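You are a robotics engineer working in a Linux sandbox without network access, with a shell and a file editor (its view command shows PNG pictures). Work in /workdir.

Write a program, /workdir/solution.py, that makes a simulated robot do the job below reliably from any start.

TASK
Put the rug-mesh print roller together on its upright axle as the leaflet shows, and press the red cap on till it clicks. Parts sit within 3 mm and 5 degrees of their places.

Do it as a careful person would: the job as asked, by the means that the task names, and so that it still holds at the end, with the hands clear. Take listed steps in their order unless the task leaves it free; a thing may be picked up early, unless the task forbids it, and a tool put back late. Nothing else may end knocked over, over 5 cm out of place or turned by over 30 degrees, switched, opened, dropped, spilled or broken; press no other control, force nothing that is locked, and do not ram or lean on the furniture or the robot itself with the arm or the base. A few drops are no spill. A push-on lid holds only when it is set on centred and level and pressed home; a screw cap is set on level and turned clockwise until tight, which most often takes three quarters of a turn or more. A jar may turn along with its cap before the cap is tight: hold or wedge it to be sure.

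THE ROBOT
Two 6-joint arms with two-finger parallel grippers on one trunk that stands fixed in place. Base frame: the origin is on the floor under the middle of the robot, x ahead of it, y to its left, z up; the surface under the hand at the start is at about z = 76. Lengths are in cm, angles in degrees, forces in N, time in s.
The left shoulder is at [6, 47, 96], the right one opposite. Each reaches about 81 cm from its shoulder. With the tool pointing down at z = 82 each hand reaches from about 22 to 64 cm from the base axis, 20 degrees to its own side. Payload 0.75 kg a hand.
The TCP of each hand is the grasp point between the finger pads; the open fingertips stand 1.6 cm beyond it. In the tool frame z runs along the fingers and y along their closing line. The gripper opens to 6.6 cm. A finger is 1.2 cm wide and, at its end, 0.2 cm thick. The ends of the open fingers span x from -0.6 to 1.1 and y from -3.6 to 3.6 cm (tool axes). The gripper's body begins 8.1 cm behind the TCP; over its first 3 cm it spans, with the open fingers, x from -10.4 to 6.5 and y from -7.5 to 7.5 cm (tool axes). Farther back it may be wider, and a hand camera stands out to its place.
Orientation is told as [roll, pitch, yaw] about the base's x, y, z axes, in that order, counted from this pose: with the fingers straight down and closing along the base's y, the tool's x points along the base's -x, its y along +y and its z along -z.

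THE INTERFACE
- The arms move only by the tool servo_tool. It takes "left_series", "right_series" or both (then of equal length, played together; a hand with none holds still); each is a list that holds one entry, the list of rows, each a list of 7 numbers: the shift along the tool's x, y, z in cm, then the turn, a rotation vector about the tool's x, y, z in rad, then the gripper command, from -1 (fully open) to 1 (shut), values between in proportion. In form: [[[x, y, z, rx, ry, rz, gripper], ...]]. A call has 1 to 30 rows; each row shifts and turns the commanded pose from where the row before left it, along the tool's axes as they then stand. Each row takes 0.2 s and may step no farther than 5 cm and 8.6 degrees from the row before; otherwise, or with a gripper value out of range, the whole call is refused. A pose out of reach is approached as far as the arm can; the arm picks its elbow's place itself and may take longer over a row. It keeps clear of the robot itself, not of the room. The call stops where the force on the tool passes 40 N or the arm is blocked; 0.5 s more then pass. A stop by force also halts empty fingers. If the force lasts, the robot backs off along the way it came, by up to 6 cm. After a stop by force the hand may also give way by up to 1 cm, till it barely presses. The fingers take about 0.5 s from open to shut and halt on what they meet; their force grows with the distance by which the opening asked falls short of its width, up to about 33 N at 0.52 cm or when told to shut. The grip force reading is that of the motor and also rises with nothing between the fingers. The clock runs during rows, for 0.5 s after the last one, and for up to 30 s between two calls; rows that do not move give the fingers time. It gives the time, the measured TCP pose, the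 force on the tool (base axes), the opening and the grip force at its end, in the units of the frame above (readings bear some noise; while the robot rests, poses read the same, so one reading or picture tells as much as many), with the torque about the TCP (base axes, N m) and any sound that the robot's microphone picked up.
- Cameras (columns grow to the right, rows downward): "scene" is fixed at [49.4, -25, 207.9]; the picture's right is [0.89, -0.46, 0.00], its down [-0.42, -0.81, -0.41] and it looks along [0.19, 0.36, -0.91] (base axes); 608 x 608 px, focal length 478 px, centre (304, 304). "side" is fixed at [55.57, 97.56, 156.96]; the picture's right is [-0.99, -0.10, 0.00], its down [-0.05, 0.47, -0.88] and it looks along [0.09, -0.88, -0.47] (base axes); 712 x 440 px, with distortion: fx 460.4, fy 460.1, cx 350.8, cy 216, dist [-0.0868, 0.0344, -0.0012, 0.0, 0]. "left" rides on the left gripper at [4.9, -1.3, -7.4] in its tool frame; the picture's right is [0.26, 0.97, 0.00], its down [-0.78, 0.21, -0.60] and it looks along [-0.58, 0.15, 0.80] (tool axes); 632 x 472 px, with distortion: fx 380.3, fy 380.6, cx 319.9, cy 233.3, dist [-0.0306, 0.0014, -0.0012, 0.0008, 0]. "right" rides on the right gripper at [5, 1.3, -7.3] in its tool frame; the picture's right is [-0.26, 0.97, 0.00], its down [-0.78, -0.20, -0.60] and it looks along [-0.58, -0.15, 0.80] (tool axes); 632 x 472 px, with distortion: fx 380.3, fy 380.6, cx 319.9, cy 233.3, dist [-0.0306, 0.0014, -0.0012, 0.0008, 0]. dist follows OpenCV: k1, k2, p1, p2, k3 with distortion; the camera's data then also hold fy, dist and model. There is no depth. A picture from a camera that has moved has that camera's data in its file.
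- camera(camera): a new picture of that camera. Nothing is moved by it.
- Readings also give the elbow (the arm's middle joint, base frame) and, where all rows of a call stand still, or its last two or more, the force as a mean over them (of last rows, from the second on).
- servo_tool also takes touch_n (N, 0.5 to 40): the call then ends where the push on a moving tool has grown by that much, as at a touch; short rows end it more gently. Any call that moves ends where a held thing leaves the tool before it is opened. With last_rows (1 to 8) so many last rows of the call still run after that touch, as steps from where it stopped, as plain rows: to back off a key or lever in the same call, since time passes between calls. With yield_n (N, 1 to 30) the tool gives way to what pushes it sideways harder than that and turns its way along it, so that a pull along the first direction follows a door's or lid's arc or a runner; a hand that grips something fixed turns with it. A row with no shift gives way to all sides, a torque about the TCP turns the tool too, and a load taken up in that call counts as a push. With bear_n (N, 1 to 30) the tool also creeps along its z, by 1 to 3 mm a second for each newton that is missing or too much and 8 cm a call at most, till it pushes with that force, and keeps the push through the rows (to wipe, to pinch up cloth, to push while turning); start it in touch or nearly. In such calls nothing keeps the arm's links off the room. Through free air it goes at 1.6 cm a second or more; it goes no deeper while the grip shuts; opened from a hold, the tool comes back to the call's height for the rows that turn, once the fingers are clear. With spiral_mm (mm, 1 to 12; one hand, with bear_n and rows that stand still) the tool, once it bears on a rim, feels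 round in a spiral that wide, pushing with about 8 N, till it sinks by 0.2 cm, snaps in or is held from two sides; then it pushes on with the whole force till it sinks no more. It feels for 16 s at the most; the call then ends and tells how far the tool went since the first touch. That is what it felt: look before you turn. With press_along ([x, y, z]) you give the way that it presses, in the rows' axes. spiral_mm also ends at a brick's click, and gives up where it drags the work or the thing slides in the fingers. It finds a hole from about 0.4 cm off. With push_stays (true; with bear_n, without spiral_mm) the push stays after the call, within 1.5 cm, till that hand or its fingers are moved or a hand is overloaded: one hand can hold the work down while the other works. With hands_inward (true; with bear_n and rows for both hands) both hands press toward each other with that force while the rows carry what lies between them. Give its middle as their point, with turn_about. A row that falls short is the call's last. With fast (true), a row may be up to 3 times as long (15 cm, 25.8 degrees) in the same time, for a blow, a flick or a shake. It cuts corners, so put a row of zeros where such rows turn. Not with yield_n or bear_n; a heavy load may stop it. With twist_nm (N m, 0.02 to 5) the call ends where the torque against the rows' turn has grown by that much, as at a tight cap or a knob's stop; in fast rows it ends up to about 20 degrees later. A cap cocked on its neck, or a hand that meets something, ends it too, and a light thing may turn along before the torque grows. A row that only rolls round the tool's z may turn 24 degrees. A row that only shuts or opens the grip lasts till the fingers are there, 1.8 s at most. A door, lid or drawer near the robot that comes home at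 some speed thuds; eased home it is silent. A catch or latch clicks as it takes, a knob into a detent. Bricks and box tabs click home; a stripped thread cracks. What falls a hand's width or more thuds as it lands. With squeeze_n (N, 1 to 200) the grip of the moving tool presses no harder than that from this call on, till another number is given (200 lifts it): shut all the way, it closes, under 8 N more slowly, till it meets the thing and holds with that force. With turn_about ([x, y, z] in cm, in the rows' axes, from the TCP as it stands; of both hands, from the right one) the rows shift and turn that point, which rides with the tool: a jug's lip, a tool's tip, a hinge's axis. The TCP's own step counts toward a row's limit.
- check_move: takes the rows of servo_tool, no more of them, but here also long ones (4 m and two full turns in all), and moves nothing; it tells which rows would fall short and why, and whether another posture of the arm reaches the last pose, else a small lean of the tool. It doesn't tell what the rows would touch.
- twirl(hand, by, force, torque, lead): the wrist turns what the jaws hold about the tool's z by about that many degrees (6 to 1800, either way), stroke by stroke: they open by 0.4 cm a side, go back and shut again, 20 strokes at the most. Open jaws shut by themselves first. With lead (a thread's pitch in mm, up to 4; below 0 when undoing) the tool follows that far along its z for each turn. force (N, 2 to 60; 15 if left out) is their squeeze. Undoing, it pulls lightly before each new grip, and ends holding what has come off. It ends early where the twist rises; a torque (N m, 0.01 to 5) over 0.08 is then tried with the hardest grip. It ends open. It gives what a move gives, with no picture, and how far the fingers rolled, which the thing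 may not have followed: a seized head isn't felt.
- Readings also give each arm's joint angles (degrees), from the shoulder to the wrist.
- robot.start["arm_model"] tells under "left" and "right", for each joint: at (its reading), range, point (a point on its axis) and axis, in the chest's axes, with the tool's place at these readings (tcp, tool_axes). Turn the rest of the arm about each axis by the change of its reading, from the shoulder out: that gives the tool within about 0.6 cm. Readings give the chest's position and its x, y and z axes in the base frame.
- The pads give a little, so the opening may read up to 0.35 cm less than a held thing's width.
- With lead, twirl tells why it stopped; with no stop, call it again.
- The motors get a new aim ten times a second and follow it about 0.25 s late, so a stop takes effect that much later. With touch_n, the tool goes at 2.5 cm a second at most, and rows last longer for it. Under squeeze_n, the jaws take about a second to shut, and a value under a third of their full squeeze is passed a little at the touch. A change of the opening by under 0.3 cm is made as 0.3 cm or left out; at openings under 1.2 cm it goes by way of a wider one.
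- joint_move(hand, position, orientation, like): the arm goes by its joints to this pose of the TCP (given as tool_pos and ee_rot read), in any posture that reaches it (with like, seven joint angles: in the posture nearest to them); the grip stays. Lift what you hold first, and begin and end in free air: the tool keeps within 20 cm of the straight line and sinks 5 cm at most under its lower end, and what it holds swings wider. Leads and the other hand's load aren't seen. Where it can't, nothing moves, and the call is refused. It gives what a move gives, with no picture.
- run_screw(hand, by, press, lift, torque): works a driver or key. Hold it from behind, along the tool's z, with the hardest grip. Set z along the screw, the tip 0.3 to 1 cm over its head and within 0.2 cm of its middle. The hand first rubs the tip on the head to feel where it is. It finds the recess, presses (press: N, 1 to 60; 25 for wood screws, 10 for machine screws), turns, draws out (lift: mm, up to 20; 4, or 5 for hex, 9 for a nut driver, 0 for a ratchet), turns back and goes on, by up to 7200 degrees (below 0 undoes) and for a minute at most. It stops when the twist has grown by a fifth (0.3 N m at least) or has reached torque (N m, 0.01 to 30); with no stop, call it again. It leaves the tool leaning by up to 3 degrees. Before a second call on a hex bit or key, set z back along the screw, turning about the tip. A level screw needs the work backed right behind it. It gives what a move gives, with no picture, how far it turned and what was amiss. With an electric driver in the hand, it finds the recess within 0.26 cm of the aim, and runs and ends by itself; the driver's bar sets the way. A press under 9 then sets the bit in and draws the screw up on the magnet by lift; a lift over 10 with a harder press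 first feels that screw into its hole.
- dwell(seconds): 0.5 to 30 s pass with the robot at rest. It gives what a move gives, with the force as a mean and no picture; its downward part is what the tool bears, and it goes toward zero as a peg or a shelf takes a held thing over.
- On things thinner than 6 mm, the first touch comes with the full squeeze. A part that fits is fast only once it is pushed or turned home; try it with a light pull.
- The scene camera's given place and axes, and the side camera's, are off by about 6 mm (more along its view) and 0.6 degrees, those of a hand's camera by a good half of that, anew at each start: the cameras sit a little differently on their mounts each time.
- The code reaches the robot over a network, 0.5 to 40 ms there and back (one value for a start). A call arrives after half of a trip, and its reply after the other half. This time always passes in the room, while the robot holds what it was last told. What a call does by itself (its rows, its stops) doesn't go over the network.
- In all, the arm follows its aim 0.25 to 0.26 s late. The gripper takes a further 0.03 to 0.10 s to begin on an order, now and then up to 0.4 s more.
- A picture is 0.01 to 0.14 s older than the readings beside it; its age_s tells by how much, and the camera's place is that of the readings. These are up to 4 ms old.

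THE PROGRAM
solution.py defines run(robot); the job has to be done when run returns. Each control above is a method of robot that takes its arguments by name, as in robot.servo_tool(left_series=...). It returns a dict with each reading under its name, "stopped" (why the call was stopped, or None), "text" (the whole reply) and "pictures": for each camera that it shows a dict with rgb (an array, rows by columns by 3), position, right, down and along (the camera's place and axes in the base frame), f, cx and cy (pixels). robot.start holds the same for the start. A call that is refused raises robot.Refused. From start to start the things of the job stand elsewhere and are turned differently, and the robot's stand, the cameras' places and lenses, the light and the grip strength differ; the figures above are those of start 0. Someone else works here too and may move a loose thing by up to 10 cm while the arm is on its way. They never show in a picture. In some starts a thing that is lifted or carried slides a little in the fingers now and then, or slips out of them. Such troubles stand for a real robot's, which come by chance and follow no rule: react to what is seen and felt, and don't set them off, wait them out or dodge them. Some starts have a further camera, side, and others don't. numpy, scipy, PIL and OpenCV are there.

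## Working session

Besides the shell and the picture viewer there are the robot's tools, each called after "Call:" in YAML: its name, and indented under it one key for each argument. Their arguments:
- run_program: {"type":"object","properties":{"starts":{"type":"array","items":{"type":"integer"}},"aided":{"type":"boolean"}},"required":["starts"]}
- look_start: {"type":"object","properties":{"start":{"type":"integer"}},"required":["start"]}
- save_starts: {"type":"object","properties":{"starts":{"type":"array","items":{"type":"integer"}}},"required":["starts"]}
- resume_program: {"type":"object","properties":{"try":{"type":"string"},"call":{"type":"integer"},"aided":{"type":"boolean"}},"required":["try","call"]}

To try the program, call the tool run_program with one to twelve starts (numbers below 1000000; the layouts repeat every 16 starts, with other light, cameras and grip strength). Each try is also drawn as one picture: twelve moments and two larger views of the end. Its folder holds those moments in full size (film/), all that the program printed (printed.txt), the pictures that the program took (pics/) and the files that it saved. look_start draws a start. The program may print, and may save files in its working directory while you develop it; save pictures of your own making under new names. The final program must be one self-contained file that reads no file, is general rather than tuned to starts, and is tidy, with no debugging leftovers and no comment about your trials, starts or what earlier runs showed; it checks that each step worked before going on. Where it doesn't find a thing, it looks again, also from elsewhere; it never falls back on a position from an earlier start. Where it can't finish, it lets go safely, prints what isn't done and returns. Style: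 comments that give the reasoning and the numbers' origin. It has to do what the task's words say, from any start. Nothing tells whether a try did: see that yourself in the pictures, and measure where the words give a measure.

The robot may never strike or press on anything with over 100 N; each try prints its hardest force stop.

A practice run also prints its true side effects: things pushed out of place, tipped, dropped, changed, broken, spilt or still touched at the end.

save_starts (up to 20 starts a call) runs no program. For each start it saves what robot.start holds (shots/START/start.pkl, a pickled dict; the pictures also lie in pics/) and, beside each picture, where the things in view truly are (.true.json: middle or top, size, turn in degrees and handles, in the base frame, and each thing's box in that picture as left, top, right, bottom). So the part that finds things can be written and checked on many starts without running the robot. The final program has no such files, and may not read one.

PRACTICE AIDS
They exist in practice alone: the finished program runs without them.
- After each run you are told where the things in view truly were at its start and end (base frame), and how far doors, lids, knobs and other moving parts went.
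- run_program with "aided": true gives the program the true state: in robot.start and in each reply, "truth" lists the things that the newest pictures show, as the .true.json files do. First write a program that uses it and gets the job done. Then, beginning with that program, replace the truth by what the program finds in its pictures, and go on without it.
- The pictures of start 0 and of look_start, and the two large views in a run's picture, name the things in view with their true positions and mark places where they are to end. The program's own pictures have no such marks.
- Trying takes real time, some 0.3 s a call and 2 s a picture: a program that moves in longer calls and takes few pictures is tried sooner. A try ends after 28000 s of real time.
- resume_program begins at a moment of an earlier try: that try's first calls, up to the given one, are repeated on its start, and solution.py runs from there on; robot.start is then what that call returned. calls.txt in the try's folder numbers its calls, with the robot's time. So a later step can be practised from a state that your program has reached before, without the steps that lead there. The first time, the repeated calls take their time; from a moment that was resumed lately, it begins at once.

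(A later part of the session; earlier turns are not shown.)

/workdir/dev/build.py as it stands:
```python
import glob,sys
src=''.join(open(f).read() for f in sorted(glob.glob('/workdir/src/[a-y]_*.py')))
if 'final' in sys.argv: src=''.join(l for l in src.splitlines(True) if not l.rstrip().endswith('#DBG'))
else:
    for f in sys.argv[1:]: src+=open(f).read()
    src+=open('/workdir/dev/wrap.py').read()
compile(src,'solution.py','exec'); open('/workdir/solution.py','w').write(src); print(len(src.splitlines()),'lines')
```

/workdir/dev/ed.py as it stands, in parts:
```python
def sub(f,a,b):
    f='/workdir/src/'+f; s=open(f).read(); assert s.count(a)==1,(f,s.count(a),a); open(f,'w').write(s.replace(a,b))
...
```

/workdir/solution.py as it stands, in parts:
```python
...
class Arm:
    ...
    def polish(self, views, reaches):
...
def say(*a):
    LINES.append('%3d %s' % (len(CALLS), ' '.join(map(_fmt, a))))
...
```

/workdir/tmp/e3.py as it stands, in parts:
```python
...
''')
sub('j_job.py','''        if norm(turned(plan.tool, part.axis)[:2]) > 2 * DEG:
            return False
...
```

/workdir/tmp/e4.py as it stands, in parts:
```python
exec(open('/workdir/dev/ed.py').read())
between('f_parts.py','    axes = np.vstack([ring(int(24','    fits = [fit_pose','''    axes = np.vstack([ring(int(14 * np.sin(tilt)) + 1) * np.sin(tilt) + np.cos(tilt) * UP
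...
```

Call:
run_program:
  starts: [419,420,422,424,431,433,434,437]

```text
start 419: the program ran to its end; ended at 802 s after 663 calls; force stops 0; side effects: none; picture: runs/019_start419/film.png
truly, at the start (base frame, cm): roller end disc middle [35.5, 15.2, 77.3], turned -90.0 degrees; wooden roller core middle [39.9, 4.2, 79.9], turned -61.0 degrees; mesh roller sleeve middle [36.8, -11.7, 79.9], turned -142.0 degrees; roller end disc middle [37.4, -3.8, 77.3], turned 65.0 degrees; red axle cap middle [34.1, -19.7, 77.6], turned 174.0 degrees; roller frame middle [44.0, -9.8, 82.0], turned -90.0 degrees; roller project board middle [41.5, -5.0, 79.5], turned -90.0 degrees
truly, at the end (base frame, cm): roller end disc middle [44.0, -1.5, 79.1], turned -95.0 degrees; wooden roller core middle [44.0, -1.5, 82.5], turned -57.0 degrees; mesh roller sleeve middle [44.1, -1.5, 82.5], turned -134.0 degrees; roller end disc middle [44.0, -1.5, 85.9], turned 64.0 degrees; red axle cap middle [44.0, -1.5, 87.1], turned -173.0 degrees; roller frame middle [44.0, -9.8, 82.0], turned -90.0 degrees; sponge middle [59.5, 34.0, 77.4]; brayer roller middle [60.0, -41.5, 77.5], turned to 0.3 degrees (shut 0.0, open 360.0); brayer middle [59.5, -48.1, 77.1], turned 86.0 degrees; roller project board middle [41.5, -5.0, 79.5], turned -90.0 degrees
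truly, parts that move: brayer roller turns from 0 (shut) to 360 (open) degrees: 0.3 at the start, 0.3 to 0.3 on the way, 0.3 at the end; white paint flip lid turns from 0 (shut) to 160 (open) degrees: -0 at the start, -0 to -0 on the way, -0 at the end; teal paint flip lid turns from 0 (shut) to 160 (open) degrees: -0 at the start, -0 to -0 on the way, -0 at the end
Trouble: the disc is not where it was
test drop sleeve hover
Trouble: test drop
test drop cap hover
Trouble: test drop
The roller is together and its cap has clicked.
663 calls 663 pics 142 real 1321.35 cpu 117.43

start 420: the program ran to its end; ended at 762 s after 657 calls; force stops 0; side effects: none; picture: runs/019_start420/film.png
truly, at the start (base frame, cm): roller end disc middle [50.4, 6.9, 77.3], turned -134.0 degrees; wooden roller core middle [52.2, -8.6, 79.0], turned -139.0 degrees; mesh roller sleeve middle [52.3, 20.0, 79.0], turned -56.0 degrees; roller end disc middle [30.8, 4.0, 76.9], turned 95.0 degrees; red axle cap middle [33.6, -4.1, 77.6], turned 90.0 degrees; roller frame middle [44.0, -9.8, 82.0], turned -90.0 degrees; roller project board middle [41.5, -5.0, 79.5], turned -90.0 degrees; rug grip mesh middle [61.9, 22.6, 76.1], its own corners [[59.6, 25.9, 76.1], [58.5, 20.4, 76.1], [64.6, 19.2, 76.1], [65.7, 24.7, 76.1]], 100% lying open; sponge middle [59.5, 34.0, 77.4]
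truly, at the end (base frame, cm): roller end disc middle [43.8, -1.4, 85.9], turned -134.0 degrees; wooden roller core middle [43.9, -1.4, 82.5], turned 153.0 degrees; mesh roller sleeve middle [43.9, -1.3, 82.5], turned -79.0 degrees; roller end disc middle [43.9, -1.4, 79.1], turned 26.0 degrees; red axle cap middle [43.8, -1.5, 87.1], turned 85.0 degrees; roller frame middle [44.0, -9.8, 82.0], turned -89.0 degrees; sponge middle [59.5, 34.0, 77.4]; brayer roller middle [60.0, -41.5, 77.5], turned to 0.3 degrees (shut 0.0, open 360.0); brayer middle [59.5, -48.1, 77.1], turned 86.0 degrees; roller project board middle [41.5, -5.0, 79.5], turned -90.0 degrees
truly, parts that move: brayer roller turns from 0 (shut) to 360 (open) degrees: 0.3 at the start, 0.3 to 0.3 on the way, 0.3 at the end; teal paint flip lid turns from 0 (shut) to 160 (open) degrees: -0 at the start, -0 to -0 on the way, -0 at the end; white paint flip lid turns from 0 (shut) to 160 (open) degrees: -0 at the start, -0 to -0 on the way, -0 at the end
test drop core hover
Trouble: test drop
test drop cap hover
Trouble: test drop
The roller is together and its cap has clicked.
657 calls 657 pics 133 real 1296.67 cpu 100.60

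start 422: the program ran to its end; ended at 702 s after 599 calls; force stops 0; side effects: none; picture: runs/019_start422/film.png
truly, at the start (base frame, cm): roller end disc middle [47.5, 6.0, 76.4], turned 69.0 degrees; wooden roller core middle [35.3, 11.7, 79.9], turned 92.0 degrees; mesh roller sleeve middle [44.7, -7.7, 79.9], turned 28.0 degrees; roller end disc middle [30.8, 5.9, 77.3], turned -15.0 degrees; red axle cap middle [29.3, -18.4, 77.6], turned -29.0 degrees; roller frame middle [39.0, -4.8, 82.0], turned -90.0 degrees; roller project board middle [36.5, 0.0, 79.5], turned -90.0 degrees
truly, at the end (base frame, cm): roller end disc middle [39.1, 3.6, 79.1], turned 38.0 degrees; wooden roller core middle [39.0, 3.6, 82.5], turned -95.0 degrees; mesh roller sleeve middle [39.0, 3.6, 82.5], turned 59.0 degrees; roller end disc middle [39.0, 3.6, 85.9], turned -22.0 degrees; red axle cap middle [39.0, 3.6, 87.1], turned -17.0 degrees; sponge middle [54.5, 39.0, 77.4]; brayer roller middle [55.0, -36.5, 77.5], turned to 0.3 degrees (shut 0.0, open 360.0); roller frame middle [39.0, -4.7, 82.0], turned -90.0 degrees; brayer middle [54.5, -43.1, 77.1], turned 86.0 degrees; rug grip mesh middle [56.9, 27.6, 76.1], its own corners [[54.6, 30.9, 76.1], [53.5, 25.5, 76.1], [59.6, 24.2, 76.1], [60.7, 29.7, 76.1]], 100% lying open
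truly, parts that move: brayer roller turns from 0 (shut) to 360 (open) degrees: 0.3 at the start, 0.3 to 0.3 on the way, 0.3 at the end; white paint flip lid turns from 0 (shut) to 160 (open) degrees: -0 at the start, -0 to -0 on the way, -0 at the end; teal paint flip lid turns from 0 (shut) to 160 (open) degrees: -0 at the start, -0 to -0 on the way, -0 at the end
test drop core hover
Trouble: test drop
test drop cap hover
Trouble: test drop
The roller is together and its cap has clicked.
599 calls 599 pics 122 real 1260.14 cpu 96.75

start 424: the program ran to its end; ended at 741 s after 634 calls; force stops 0; side effects: none; picture: runs/019_start424/film.png
truly, at the start (base frame, cm): roller end disc middle [49.3, 8.0, 77.3], turned -112.0 degrees; wooden roller core middle [39.4, 2.5, 79.9], turned 12.0 degrees; mesh roller sleeve middle [46.9, 17.2, 79.9], turned -127.0 degrees; roller end disc middle [32.0, -1.6, 77.1], turned -140.0 degrees; red axle cap middle [39.0, -12.3, 77.6], turned -38.0 degrees; roller frame middle [44.0, -9.8, 82.0], turned -90.0 degrees; roller project board middle [41.5, -5.0, 79.5], turned -90.0 degrees
truly, at the end (base frame, cm): roller end disc middle [44.0, -1.4, 79.1], turned -123.0 degrees; wooden roller core middle [44.0, -1.3, 82.5], turned 5.0 degrees; mesh roller sleeve middle [44.0, -1.3, 82.5], turned -47.0 degrees; roller end disc middle [44.0, -1.4, 85.9], turned 124.0 degrees; red axle cap middle [44.0, -1.4, 87.1], turned 0.0 degrees; roller frame middle [44.0, -9.7, 82.0], turned -90.0 degrees; sponge middle [59.5, 34.0, 77.4]; brayer roller middle [60.0, -41.5, 77.5], turned to 0.3 degrees (shut 0.0, open 360.0)
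truly, parts that move: brayer roller turns from 0 (shut) to 360 (open) degrees: 0.3 at the start, 0.3 to 0.3 on the way, 0.3 at the end; white paint flip lid turns from 0 (shut) to 160 (open) degrees: -0 at the start, -0 to -0 on the way, -0 at the end; teal paint flip lid turns from 0 (shut) to 160 (open) degrees: -0 at the start, -0 to -0 on the way, -0 at the end
test drop sleeve hover
Trouble: test drop
test drop cap hover
Trouble: test drop
The roller is together and its cap has clicked.
634 calls 634 pics 127 real 1327.56 cpu 99.47

start 431: the program ran to its end; ended at 956 s after 712 calls; force stops 0; side effects: rl sleeve on the floor; picture: runs/019_start431/film.png
truly, at the start (base frame, cm): roller end disc middle [46.6, -9.8, 77.0], turned -131.0 degrees; wooden roller core middle [51.8, 13.2, 77.7], turned -84.0 degrees; mesh roller sleeve middle [28.8, 8.7, 79.9], turned 34.0 degrees; roller end disc middle [33.8, 0.8, 77.3], turned 44.0 degrees; red axle cap middle [34.9, 6.0, 77.6], turned -137.0 degrees; roller frame middle [39.0, -4.8, 82.0], turned -90.0 degrees; roller project board middle [36.5, 0.0, 79.5], turned -90.0 degrees; brayer roller middle [55.0, -36.5, 77.5], turned to 0.3 degrees (shut 0.0, open 360.0)
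truly, at the end (base frame, cm): roller end disc middle [46.6, -9.8, 77.0], turned -131.0 degrees; wooden roller core middle [38.9, 3.4, 82.5], turned 47.0 degrees; mesh roller sleeve middle [7.6, 64.3, 2.1], turned 131.0 degrees; roller end disc middle [39.0, 3.4, 79.1], turned 29.0 degrees; red axle cap middle [34.9, 6.0, 77.6], turned -137.0 degrees; sponge middle [54.5, 39.0, 77.4]; brayer roller middle [55.0, -36.5, 77.5], turned to 0.3 degrees (shut 0.0, open 360.0); brayer middle [54.5, -43.1, 77.1], turned 86.0 degrees; roller frame middle [39.0, -4.9, 82.0], turned -89.0 degrees; rug grip mesh middle [56.9, 27.6, 76.1], its own corners [[54.6, 30.9, 76.1], [53.5, 25.4, 76.1], [59.6, 24.2, 76.1], [60.7, 29.7, 76.1]], 100% lying open
truly, parts that move: brayer roller turns from 0 (shut) to 360 (open) degrees: 0.3 at the start, 0.3 to 0.3 on the way, 0.3 at the end; white paint flip lid turns from 0 (shut) to 160 (open) degrees: -0 at the start, -0 to -0 on the way, -0 at the end; teal paint flip lid turns from 0 (shut) to 160 (open) degrees: -0 at the start, -0 to -0 on the way, -0 at the end; sepia ink pad lid turns from 0 (shut) to 170 (open) degrees: -0 at the start, -0 to -0 on the way, -0 at the end
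test drop sleeve hover
Trouble: test drop
Trouble: the sleeve was not found
Trouble: the sleeve was not found
Trouble: the sleeve was not found
Not on the axle: sleeve, disc, cap
712 calls 712 pics 189 real 1440.59 cpu 120.48

start 433: the program ran to its end; ended at 809 s after 680 calls; force stops 0; side effects: none; picture: runs/019_start433/film.png
truly, at the start (base frame, cm): roller end disc middle [45.4, 12.7, 77.3], turned 100.0 degrees; wooden roller core middle [32.7, -3.4, 79.9], turned -169.0 degrees; mesh roller sleeve middle [30.2, 16.2, 79.4], turned -106.0 degrees; roller end disc middle [39.6, -18.6, 77.3], turned 90.0 degrees; red axle cap middle [47.2, -12.9, 77.6], turned 2.0 degrees; roller frame middle [44.0, 0.2, 82.0], turned -90.0 degrees; roller project board middle [41.5, 5.0, 79.5], turned -90.0 degrees; brayer roller middle [60.0, -31.5, 77.5], turned to 0.3 degrees (shut 0.0, open 360.0)
truly, at the end (base frame, cm): roller end disc middle [44.1, 8.5, 85.9], turned 124.0 degrees; wooden roller core middle [44.0, 8.5, 82.5], turned 145.0 degrees; mesh roller sleeve middle [44.0, 8.5, 82.5], turned -16.0 degrees; roller end disc middle [44.0, 8.5, 79.1], turned 42.0 degrees; red axle cap middle [44.1, 8.5, 87.1], turned -1.0 degrees; brayer middle [59.5, -38.1, 77.1], turned 86.0 degrees; sponge middle [59.5, 44.0, 77.4]; brayer roller middle [60.0, -31.5, 77.5], turned to 0.3 degrees (shut 0.0, open 360.0); roller project board middle [41.5, 5.0, 79.5], turned -90.0 degrees
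truly, parts that move: brayer roller turns from 0 (shut) to 360 (open) degrees: 0.3 at the start, 0.3 to 0.3 on the way, 0.3 at the end; teal paint flip lid turns from 0 (shut) to 160 (open) degrees: -0 at the start, -0 to -0 on the way, -0 at the end; white paint flip lid turns from 0 (shut) to 160 (open) degrees: -0 at the start, -0 to -0 on the way, -0 at the end; sepia ink pad lid turns from 0 (shut) to 170 (open) degrees: -0 at the start, -0 to -0 on the way, -0 at the end
test drop core hover
Trouble: test drop
test drop cap hover
Trouble: test drop
The roller is together and its cap has clicked.
680 calls 680 pics 145 real 1372.18 cpu 111.73

start 434: the program ran to its end; ended at 930 s after 756 calls; force stops 0; side effects: none; picture: runs/019_start434/film.png
truly, at the start (base frame, cm): roller end disc middle [48.9, -5.8, 77.3], turned -84.0 degrees; wooden roller core middle [35.2, -13.0, 79.9], turned 128.0 degrees; mesh roller sleeve middle [48.4, 21.3, 79.4], turned 22.0 degrees; roller end disc middle [34.8, -5.8, 77.3], turned 87.0 degrees; red axle cap middle [32.6, 13.2, 77.6], turned 64.0 degrees; roller frame middle [44.0, -9.8, 82.0], turned -90.0 degrees; roller project board middle [41.5, -5.0, 79.5], turned -90.0 degrees; brayer roller middle [60.0, -41.5, 77.5], turned to 0.3 degrees (shut 0.0, open 360.0); rug grip mesh middle [61.9, 22.6, 76.1], its own corners [[59.6, 25.9, 76.1], [58.5, 20.4, 76.1], [64.6, 19.2, 76.1], [65.7, 24.7, 76.1]], 100% lying open; sponge middle [59.5, 34.0, 77.4]; brayer middle [59.5, -48.1, 77.1], turned 86.0 degrees
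truly, at the end (base frame, cm): roller end disc middle [44.0, -1.5, 79.1], turned -22.0 degrees; wooden roller core middle [44.0, -1.5, 82.5], turned 132.0 degrees; mesh roller sleeve middle [44.0, -1.6, 82.5], turned 131.0 degrees; roller end disc middle [44.0, -1.5, 85.9], turned 78.0 degrees; red axle cap middle [44.0, -1.5, 87.1], turned -143.0 degrees; roller frame middle [44.0, -9.8, 82.0], turned -90.0 degrees; sponge middle [59.5, 34.0, 77.4]; brayer roller middle [60.0, -41.5, 77.5], turned to 0.3 degrees (shut 0.0, open 360.0); roller project board middle [41.5, -5.0, 79.5], turned -90.0 degrees
truly, parts that move: brayer roller turns from 0 (shut) to 360 (open) degrees: 0.3 at the start, 0.3 to 0.3 on the way, 0.3 at the end; teal paint flip lid turns from 0 (shut) to 160 (open) degrees: -0 at the start, -0 to -0 on the way, -0 at the end; white paint flip lid turns from 0 (shut) to 160 (open) degrees: -0 at the start, -0 to -0 on the way, -0 at the end
test drop sleeve hover
Trouble: test drop
test drop cap hover
Trouble: test drop
The roller is together and its cap has clicked.
756 calls 756 pics 147 real 1515.70 cpu 133.55

start 437: the program ran to its end; ended at 682 s after 597 calls; force stops 0; side effects: none; picture: runs/019_start437/film.png
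truly, at the start (base frame, cm): roller end disc middle [52.5, 18.0, 76.4], turned 83.0 degrees; wooden roller core middle [45.5, 13.8, 79.9], turned -151.0 degrees; mesh roller sleeve middle [35.9, 13.2, 79.9], turned 108.0 degrees; roller end disc middle [50.8, 3.3, 77.2], turned -139.0 degrees; red axle cap middle [34.2, -10.9, 77.6], turned -43.0 degrees; roller frame middle [44.0, 0.2, 82.0], turned -90.0 degrees; roller project board middle [41.5, 5.0, 79.5], turned -90.0 degrees
truly, at the end (base frame, cm): roller end disc middle [44.2, 8.5, 85.9], turned 51.0 degrees; wooden roller core middle [44.2, 8.4, 82.5], turned -156.0 degrees; mesh roller sleeve middle [44.2, 8.4, 82.4], turned 107.0 degrees; roller end disc middle [44.1, 8.5, 79.1], turned 137.0 degrees; red axle cap middle [44.3, 8.4, 87.1], turned -75.0 degrees; brayer middle [59.5, -38.1, 77.1], turned 86.0 degrees; sponge middle [59.5, 44.0, 77.4]; brayer roller middle [60.0, -31.5, 77.5], turned to 0.3 degrees (shut 0.0, open 360.0); rug grip mesh middle [61.9, 32.6, 76.1], its own corners [[59.6, 35.9, 76.1], [58.5, 30.5, 76.1], [64.6, 29.2, 76.1], [65.7, 34.7, 76.1]], 100% lying open; roller project board middle [41.5, 5.0, 79.5], turned -90.0 degrees
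truly, parts that move: brayer roller turns from 0 (shut) to 360 (open) degrees: 0.3 at the start, 0.3 to 0.3 on the way, 0.3 at the end; white paint flip lid turns from 0 (shut) to 160 (open) degrees: -0 at the start, -0 to -0 on the way, -0 at the end; teal paint flip lid turns from 0 (shut) to 160 (open) degrees: -0 at the start, -0 to -0 on the way, -0 at the end
test drop sleeve carry
Trouble: test drop
test drop cap hover
Trouble: test drop
The roller is together and its cap has clicked.
597 calls 597 pics 120 real 1177.20 cpu 89.27
```

```bash
cd /workdir && grep -h "turns" runs/019_*/notes.txt | cut -c1-60 | awk '{print $3,$4,$5}' | tr '\n' ' '; echo; grep -v "hold\|sight" runs/019_start437/notes.txt | grep "mouth\|tip\|seated\|press\|sunk\|lowered\|DROP" | cut -c1-170
```

```text
(0.85 0.86 1.00) (0.82 0.84 1.00) (0.85 0.87 1.00) (0.79 0.81 1.00) (0.85 0.86 1.00) (0.84 0.84 1.00) (0.85 0.88 1.00) (0.81 0.82 1.00) (0.84 0.88 1.00) (0.85 0.88 1.00) (0.79 0.82 1.00) (0.84 0.85 1.00) (1.03 0.88 -1.00) (1.05 0.89 -1.00) (1.00 0.87 -1.00) (0.83 0.83 0.07) (0.86 0.88 1.00) (0.88 0.88 1.00) (0.85 0.86 1.00) 
 29 cal left [0.98 0.92 0.94 0.94 0.86 0.82 0.90 0.73 0.74] tip [2.51 3.53 11.28] 0.87
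 54 cal right [0.99 0.98 0.91 0.92 0.89 0.79 0.51 0.91 0.75] tip [2.55 3.55 11.24] 0.89
 88 mouth [2.49 3.60 11.30] 0.79
107 sunk [-0.05 -0.02 0.76] (1.10 -0.40 2.50)
122 lowered [0.06 0.04 -0.03] (-7.80 6.50 3.00)
131 seated? disc [0.13 -0.06 0.03] [0.22 -0.04]
164 mouth [2.81 3.49 11.28] 0.79
183 sunk [0.01 -0.01 0.84] (3.00 -3.00 2.50)
195 lowered [0.04 -0.02 0.07] (-0.20 2.30 4.00)
204 seated? core [0.06 -0.05 0.07] [0.41 0.08]
228 DROP sleeve carry [-1.79 5.94 14.07]
260 cal left [0.98 0.97 0.96 0.96 0.87 0.79 0.95 0.80 0.73] tip [2.54 3.45 11.31] 0.79
285 cal right [0.98 0.99 0.93 0.98 0.95 0.79 0.57 0.97 0.83] tip [2.60 3.44 11.28] 0.81
320 mouth [2.52 3.38 9.49] 0.78
348 sunk [0.11 -0.19 1.89] (8.20 -6.50 -0.20)
358 lowered [-0.01 -0.00 0.02] (1.10 -2.80 3.60)
367 seated? sleeve [0.01 -0.06 0.18] [-0.51 0.11]
397 mouth [2.35 3.51 11.29] 0.78
416 sunk [-0.03 -0.01 0.84] (-2.80 4.70 1.60)
419 lowered [0.04 0.04 0.05] (-6.40 7.30 2.30)
428 seated? disc [0.06 0.02 0.10] [0.08 0.04]
459 mouth [2.63 3.47 11.30] 0.73
459 DROP cap hover [3.70 4.54 14.84]
491 cal left [0.98 0.98 0.92 0.97 0.96 0.81 0.86 0.81 0.77] tip [2.75 3.50 11.26] 0.79
516 cal right [0.99 0.98 0.92 0.95 0.86 0.81 0.64 0.83 0.80] tip [2.68 3.48 11.28] 0.81
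549 mouth [2.73 3.52 11.26] 0.71
576 sunk [0.04 -0.07 0.57] (6.80 -6.50 5.10)
578 press 5 [-0.04 0.02 -0.02] (1.40 -2.00 4.70) None
579 press 10 [-0.10 0.07 -0.13] (3.80 -3.80 9.70) snap
594 seated? cap [0.32 -0.05 -0.03] [-0.02 0.01]
```

```bash
cd /workdir && grep -H "seated? cap" runs/01[5-9]_*/notes.txt | sed 's/runs\///; s/\/notes.txt:/ /; s/_start/\//' | awk '{print $1,$5,$6,$7}' | paste - - - - ; tail -22 runs/019_start437/notes.txt | cut -c1-140; sed -n '/"roller frame"/,/}/p' shots/0/pics/000_scene.true.json 2>/dev/null | head -30
```

```text
015/222 [-0.10 -0.03 0.03]	015/223 [0.20 -0.03 -0.00]	015/305 [-0.18 0.05 0.05]	015/306 [-0.07 -0.02 -0.03]
015/307 [0.07 -0.07 0.06]	015/308 [-0.05 -0.02 0.08]	015/310 [0.05 0.05 -0.02]	015/312 [-0.10 -0.04 0.00]
015/313 [-0.13 -0.03 0.10]	015/314 [0.12 -0.07 0.02]	015/315 [0.12 -0.05 0.05]	015/319 [-0.02 -0.09 -0.04]
016/401 [-0.26 -0.09 0.09]	016/402 [-0.13 0.00 0.00]	016/403 [-0.04 0.04 0.08]	016/406 [0.10 0.01 0.01]
016/408 [-0.15 -0.02 0.04]	016/410 [0.20 -0.05 0.07]	016/411 [-0.82 0.12 0.18]	017/417 [-0.16 -0.00 -0.05]
018/419 [-0.09 -0.02 0.06]	018/420 [0.12 0.06 -0.03]	018/427 [0.09 -0.03 0.04]	018/428 [-0.05 0.07 -0.02]
018/430 [0.05 0.04 0.06]	019/419 [-0.07 -0.04 0.06]	019/420 [-0.07 -0.05 -0.06]	019/422 [0.13 0.00 -0.08]
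019/424 [-0.02 0.06 -0.04]	019/433 [0.09 -0.05 0.02]	019/434 [0.01 -0.02 -0.01]	019/437 [0.32 -0.05 -0.03]
534 at grip [-0.02 0.01 0.00] [-0.21 0.13 0.00]
535 gap 1.57 33.10
540 hold cap [-0.01 0.00 1.28] moved [0.00 0.00 -0.01] 14.02 -0.01 0.69 (0.73) 1.57
543 hold cap [0.00 0.01 1.28] moved [0.01 0.00 -0.00] 14.04 -0.01 0.70 (0.73) 1.57
543 hover 0.00 0.00 [-0.38 0.30] [0.00 0.00 0.00]
544 sight [0.00 -1.50 0.00 0.00] 1.00
546 hold cap [0.00 0.01 1.27] moved [0.00 0.00 -0.00] 14.05 -0.01 0.71 (0.73) 1.57
547 sight [0.00 1.50 0.00 0.00] 1.00
549 hold cap [0.00 0.01 1.27] moved [0.00 0.00 -0.00] 14.06 -0.01 0.71 (0.72) 1.57
549 mouth [2.73 3.52 11.26] 0.71
555 hold cap [-0.00 0.01 1.28] moved [-0.01 -0.00 0.00] 14.06 -0.01 0.66 (0.69) 1.57
560 poised [-0.13 -0.03 -0.05]
564 hold cap [-0.01 0.01 1.28] moved [-0.00 -0.00 0.00] 14.07 -0.01 0.68 (0.70) 1.57
569 poised [-0.04 0.05 -0.06]
576 hold cap [0.11 -0.01 1.13] moved [0.12 -0.02 -0.16] 18.01 0.06 0.53 (0.70) 1.57
576 sunk [0.04 -0.07 0.57] (6.80 -6.50 5.10)
578 press 5 [-0.04 0.02 -0.02] (1.40 -2.00 4.70) None
579 press 10 [-0.10 0.07 -0.13] (3.80 -3.80 9.70) snap
582 hold cap [0.11 -0.02 1.12] moved [0.00 -0.00 -0.00] 18.01 0.06 0.71 (0.71) 1.57
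594 inspect left cap [2.82 3.45 11.02] [-0.00 0.00 1.00] (0.77 0.77 0.79 0.66)
594 seated? cap [0.32 -0.05 -0.03] [-0.02 0.01]
597 calls 597 pics 120 real 1177.20 cpu 89.27
{"time_s": 0.0, "things": [{"name": "roller end disc", "centre": [49.7, 19.9, 77.3], "size": [3.9, 3.8, 0.8], "yaw": -86.0, "tilt": 0, "foot_top_z": [76.9, 77.7], "box": [229, 351, 244, 365]}, {"name": "wooden roller core", "centre": [38.9, 2.5, 79.9], "size": [3.4, 3.3, 6.0], "yaw": 146.0, "tilt": 0, "foot_top_z": [76.9, 82.9], "box": [216, 422, 232, 438]}, {"name": "mesh roller sleeve", "centre": [35.7, 14.5, 79.9], "size": [4.1, 4.0, 6.0], "yaw": 132.0, "tilt": 0, "foot_top_z": [76.9, 82.8], "box": [186, 385, 205, 405]}, {"name": "roller end disc", "centre": [49.4, 1.6, 77.3], "size": [3.9, 3.8, 0.8], "yaw": -95.0, "tilt": 0, "foot_top_z": [76.9, 77.7], "box": [255, 409, 270, 424]}, {"name": "red axle cap", "centre": [46.1, -18.0, 77.6], "size": [1.7, 1.7, 1.5], "yaw": 160.0, "tilt": 0, "foot_top_z": [76.9, 78.4], "box": [280, 488, 287, 496]}, {"name": "roller frame", "centre": [44.0, 0.2, 82.0], "size": [18.2, 2.2, 10.5], "yaw": -90.0, "tilt": 0, "foot_top_z": [76.8, 87.3], "box": [228, 394, 261, 462]}, {"name": "roller project board", "centre": [41.5, 5.0, 79.5], "size": [48.0, 18.0, 7.1], "yaw": -90.0, "tilt": 0, "foot_top_z": [76.0, 83.1], "box": [169, 331, 300, 522]}]}
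```

View /workdir/runs/019_start437/film.png

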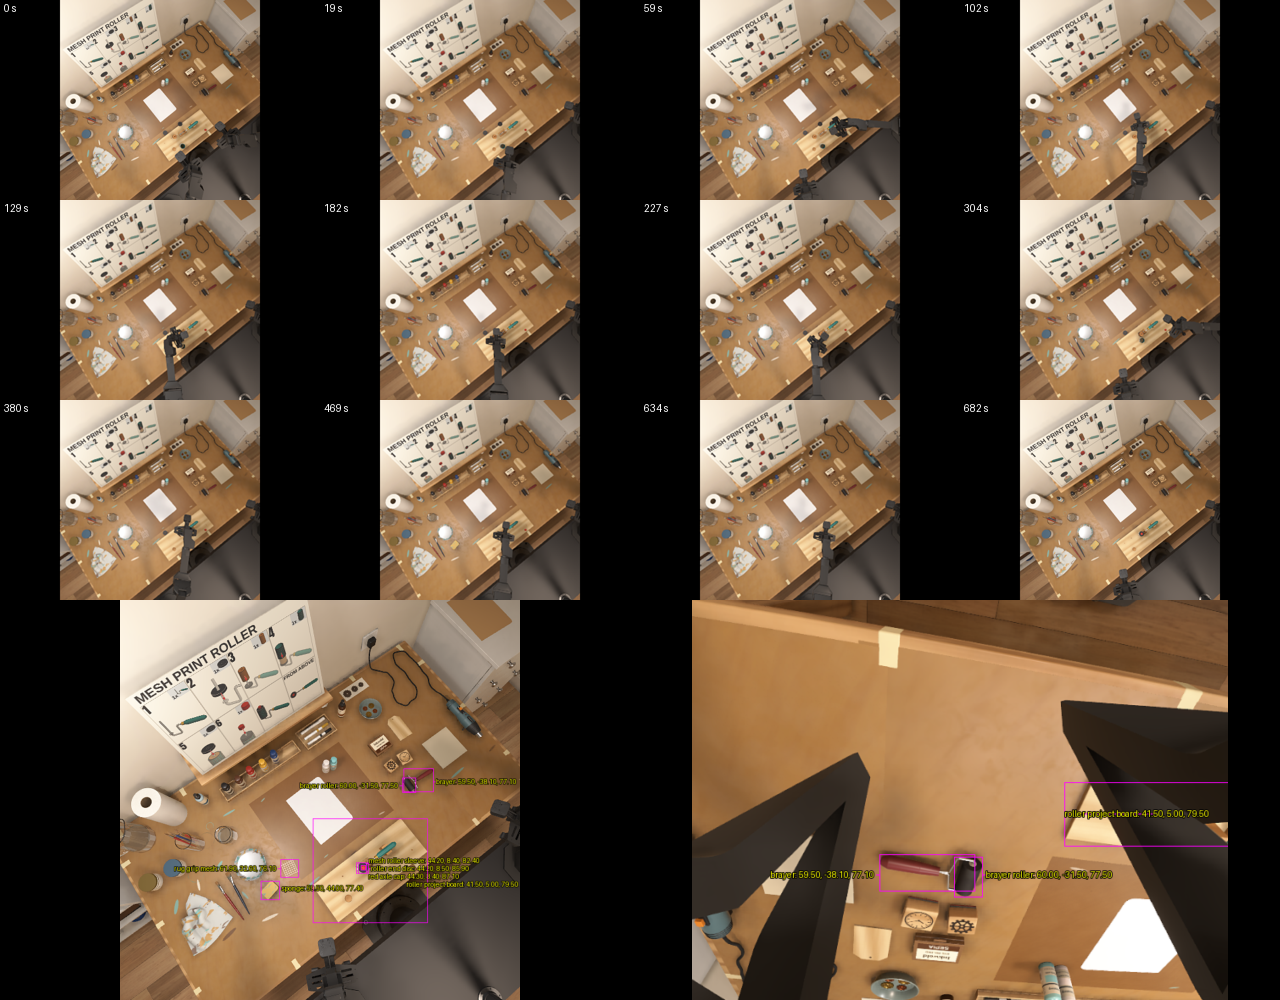

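```bash
cd /workdir && python dev/build.py final && awk 'length>120{print FILENAME": "FNR": "length}' solution.py; grep -n "say(\|dbg(\|DBG\|open(\|pickle\|truth" solution.py; python - <<'E'
import ast,re,collections
src=open('/workdir/solution.py').read(); t=ast.parse(src)
defs=set(); uses=collections.Counter()
for n in ast.walk(t):
    if isinstance(n,(ast.FunctionDef,ast.ClassDef)): defs.add(n.name)
    if isinstance(n,ast.Name):
        (defs.add(n.id) if isinstance(n.ctx,ast.Store) else uses.update([n.id]))
    if isinstance(n,ast.Attribute):
        (defs.add(n.attr) if isinstance(n.ctx,ast.Store) else uses.update([n.attr]))
    if isinstance(n,(ast.Import,ast.ImportFrom)):
        for a in n.names: defs.add(a.asname or a.name)
print('unused',sorted(d for d in defs if not uses[d]))
for f in ast.walk(t):
    if isinstance(f,ast.FunctionDef):
        st={n.id for n in ast.walk(f) if isinstance(n,ast.Name) and isinstance(n.ctx,ast.Store)}|{a.arg for a in f.args.args}
        ld={n.id for n in ast.walk(f) if isinstance(n,ast.Name) and isinstance(n.ctx,ast.Load)}
        if st-ld-{'_','self'}: print(f.name,st-ld-{'_','self'})
E
grep -n -i "start [0-9]\|trial\|earlier run\|tried on" solution.py; grep -n -A22 "def calibrate(self, hand" solution.py
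```

```text
1836 lines
unused ['_', 'run']
1449:    def calibrate(self, hand, shift):
1450-        """Calibrate an arm on the board, at last with views from where it will work; returns the views."""
1451-        views = self.overviews(hand, shift)
1452-        if len(views) < 3:
1453-            raise Trouble("the %s hand cannot get over the board" % hand.name)
1454-        found = hand.calibrate(views)
1455-        if found.support[0] < 0.6 or (found.support[1:] > 0.6).sum() < 3:
1456-            hand.errors[:] = 0
1457-            raise Trouble("the %s camera did not make out the board" % hand.name)
1458-        views += [view for turn, lean, distance in [(-25, 15, 21), (25, 15, 21), (0, 22, 17)]
1459-                  for view in hand.look(AXLE + 8 * UP, distance, turn, lean, self.parts())]
1460-        found = hand.polish(views, [8, 5, 3, 2])
1461-        return views
1462-
1463-    def missing(self):
1464-        """The kinds of the parts that are still needed and whose places are not known."""
1465-        kinds = [kind for kind, _ in STEPS[len(self.stack):]]
1466-        for part in self.loose:
1467-            kinds.remove(part.kind)
1468-        return kinds
1469-
1470-    def candidates(self, kind, views, but=None):
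1471-        """Parts of a kind in these views that are not known yet. The one that is due may be on the axle."""
```

```bash
cd /workdir && python - <<'E'
exec(open('/workdir/dev/ed.py').read())
sub('j_job.py','''        found = hand.polish(views, [8, 5, 3, 2])
        say('cal', hand.name, found.support, 'tip',''','''        hand.polish(views, [8, 5, 3, 2])
        say('cal', hand.name, 'tip',''')
E
python dev/build.py final && cp solution.py tmp/final_v10.py && rm -rf tmp/src_v10 && cp -r src tmp/src_v10 && python -c "import solution"
```

```text
1836 lines
```

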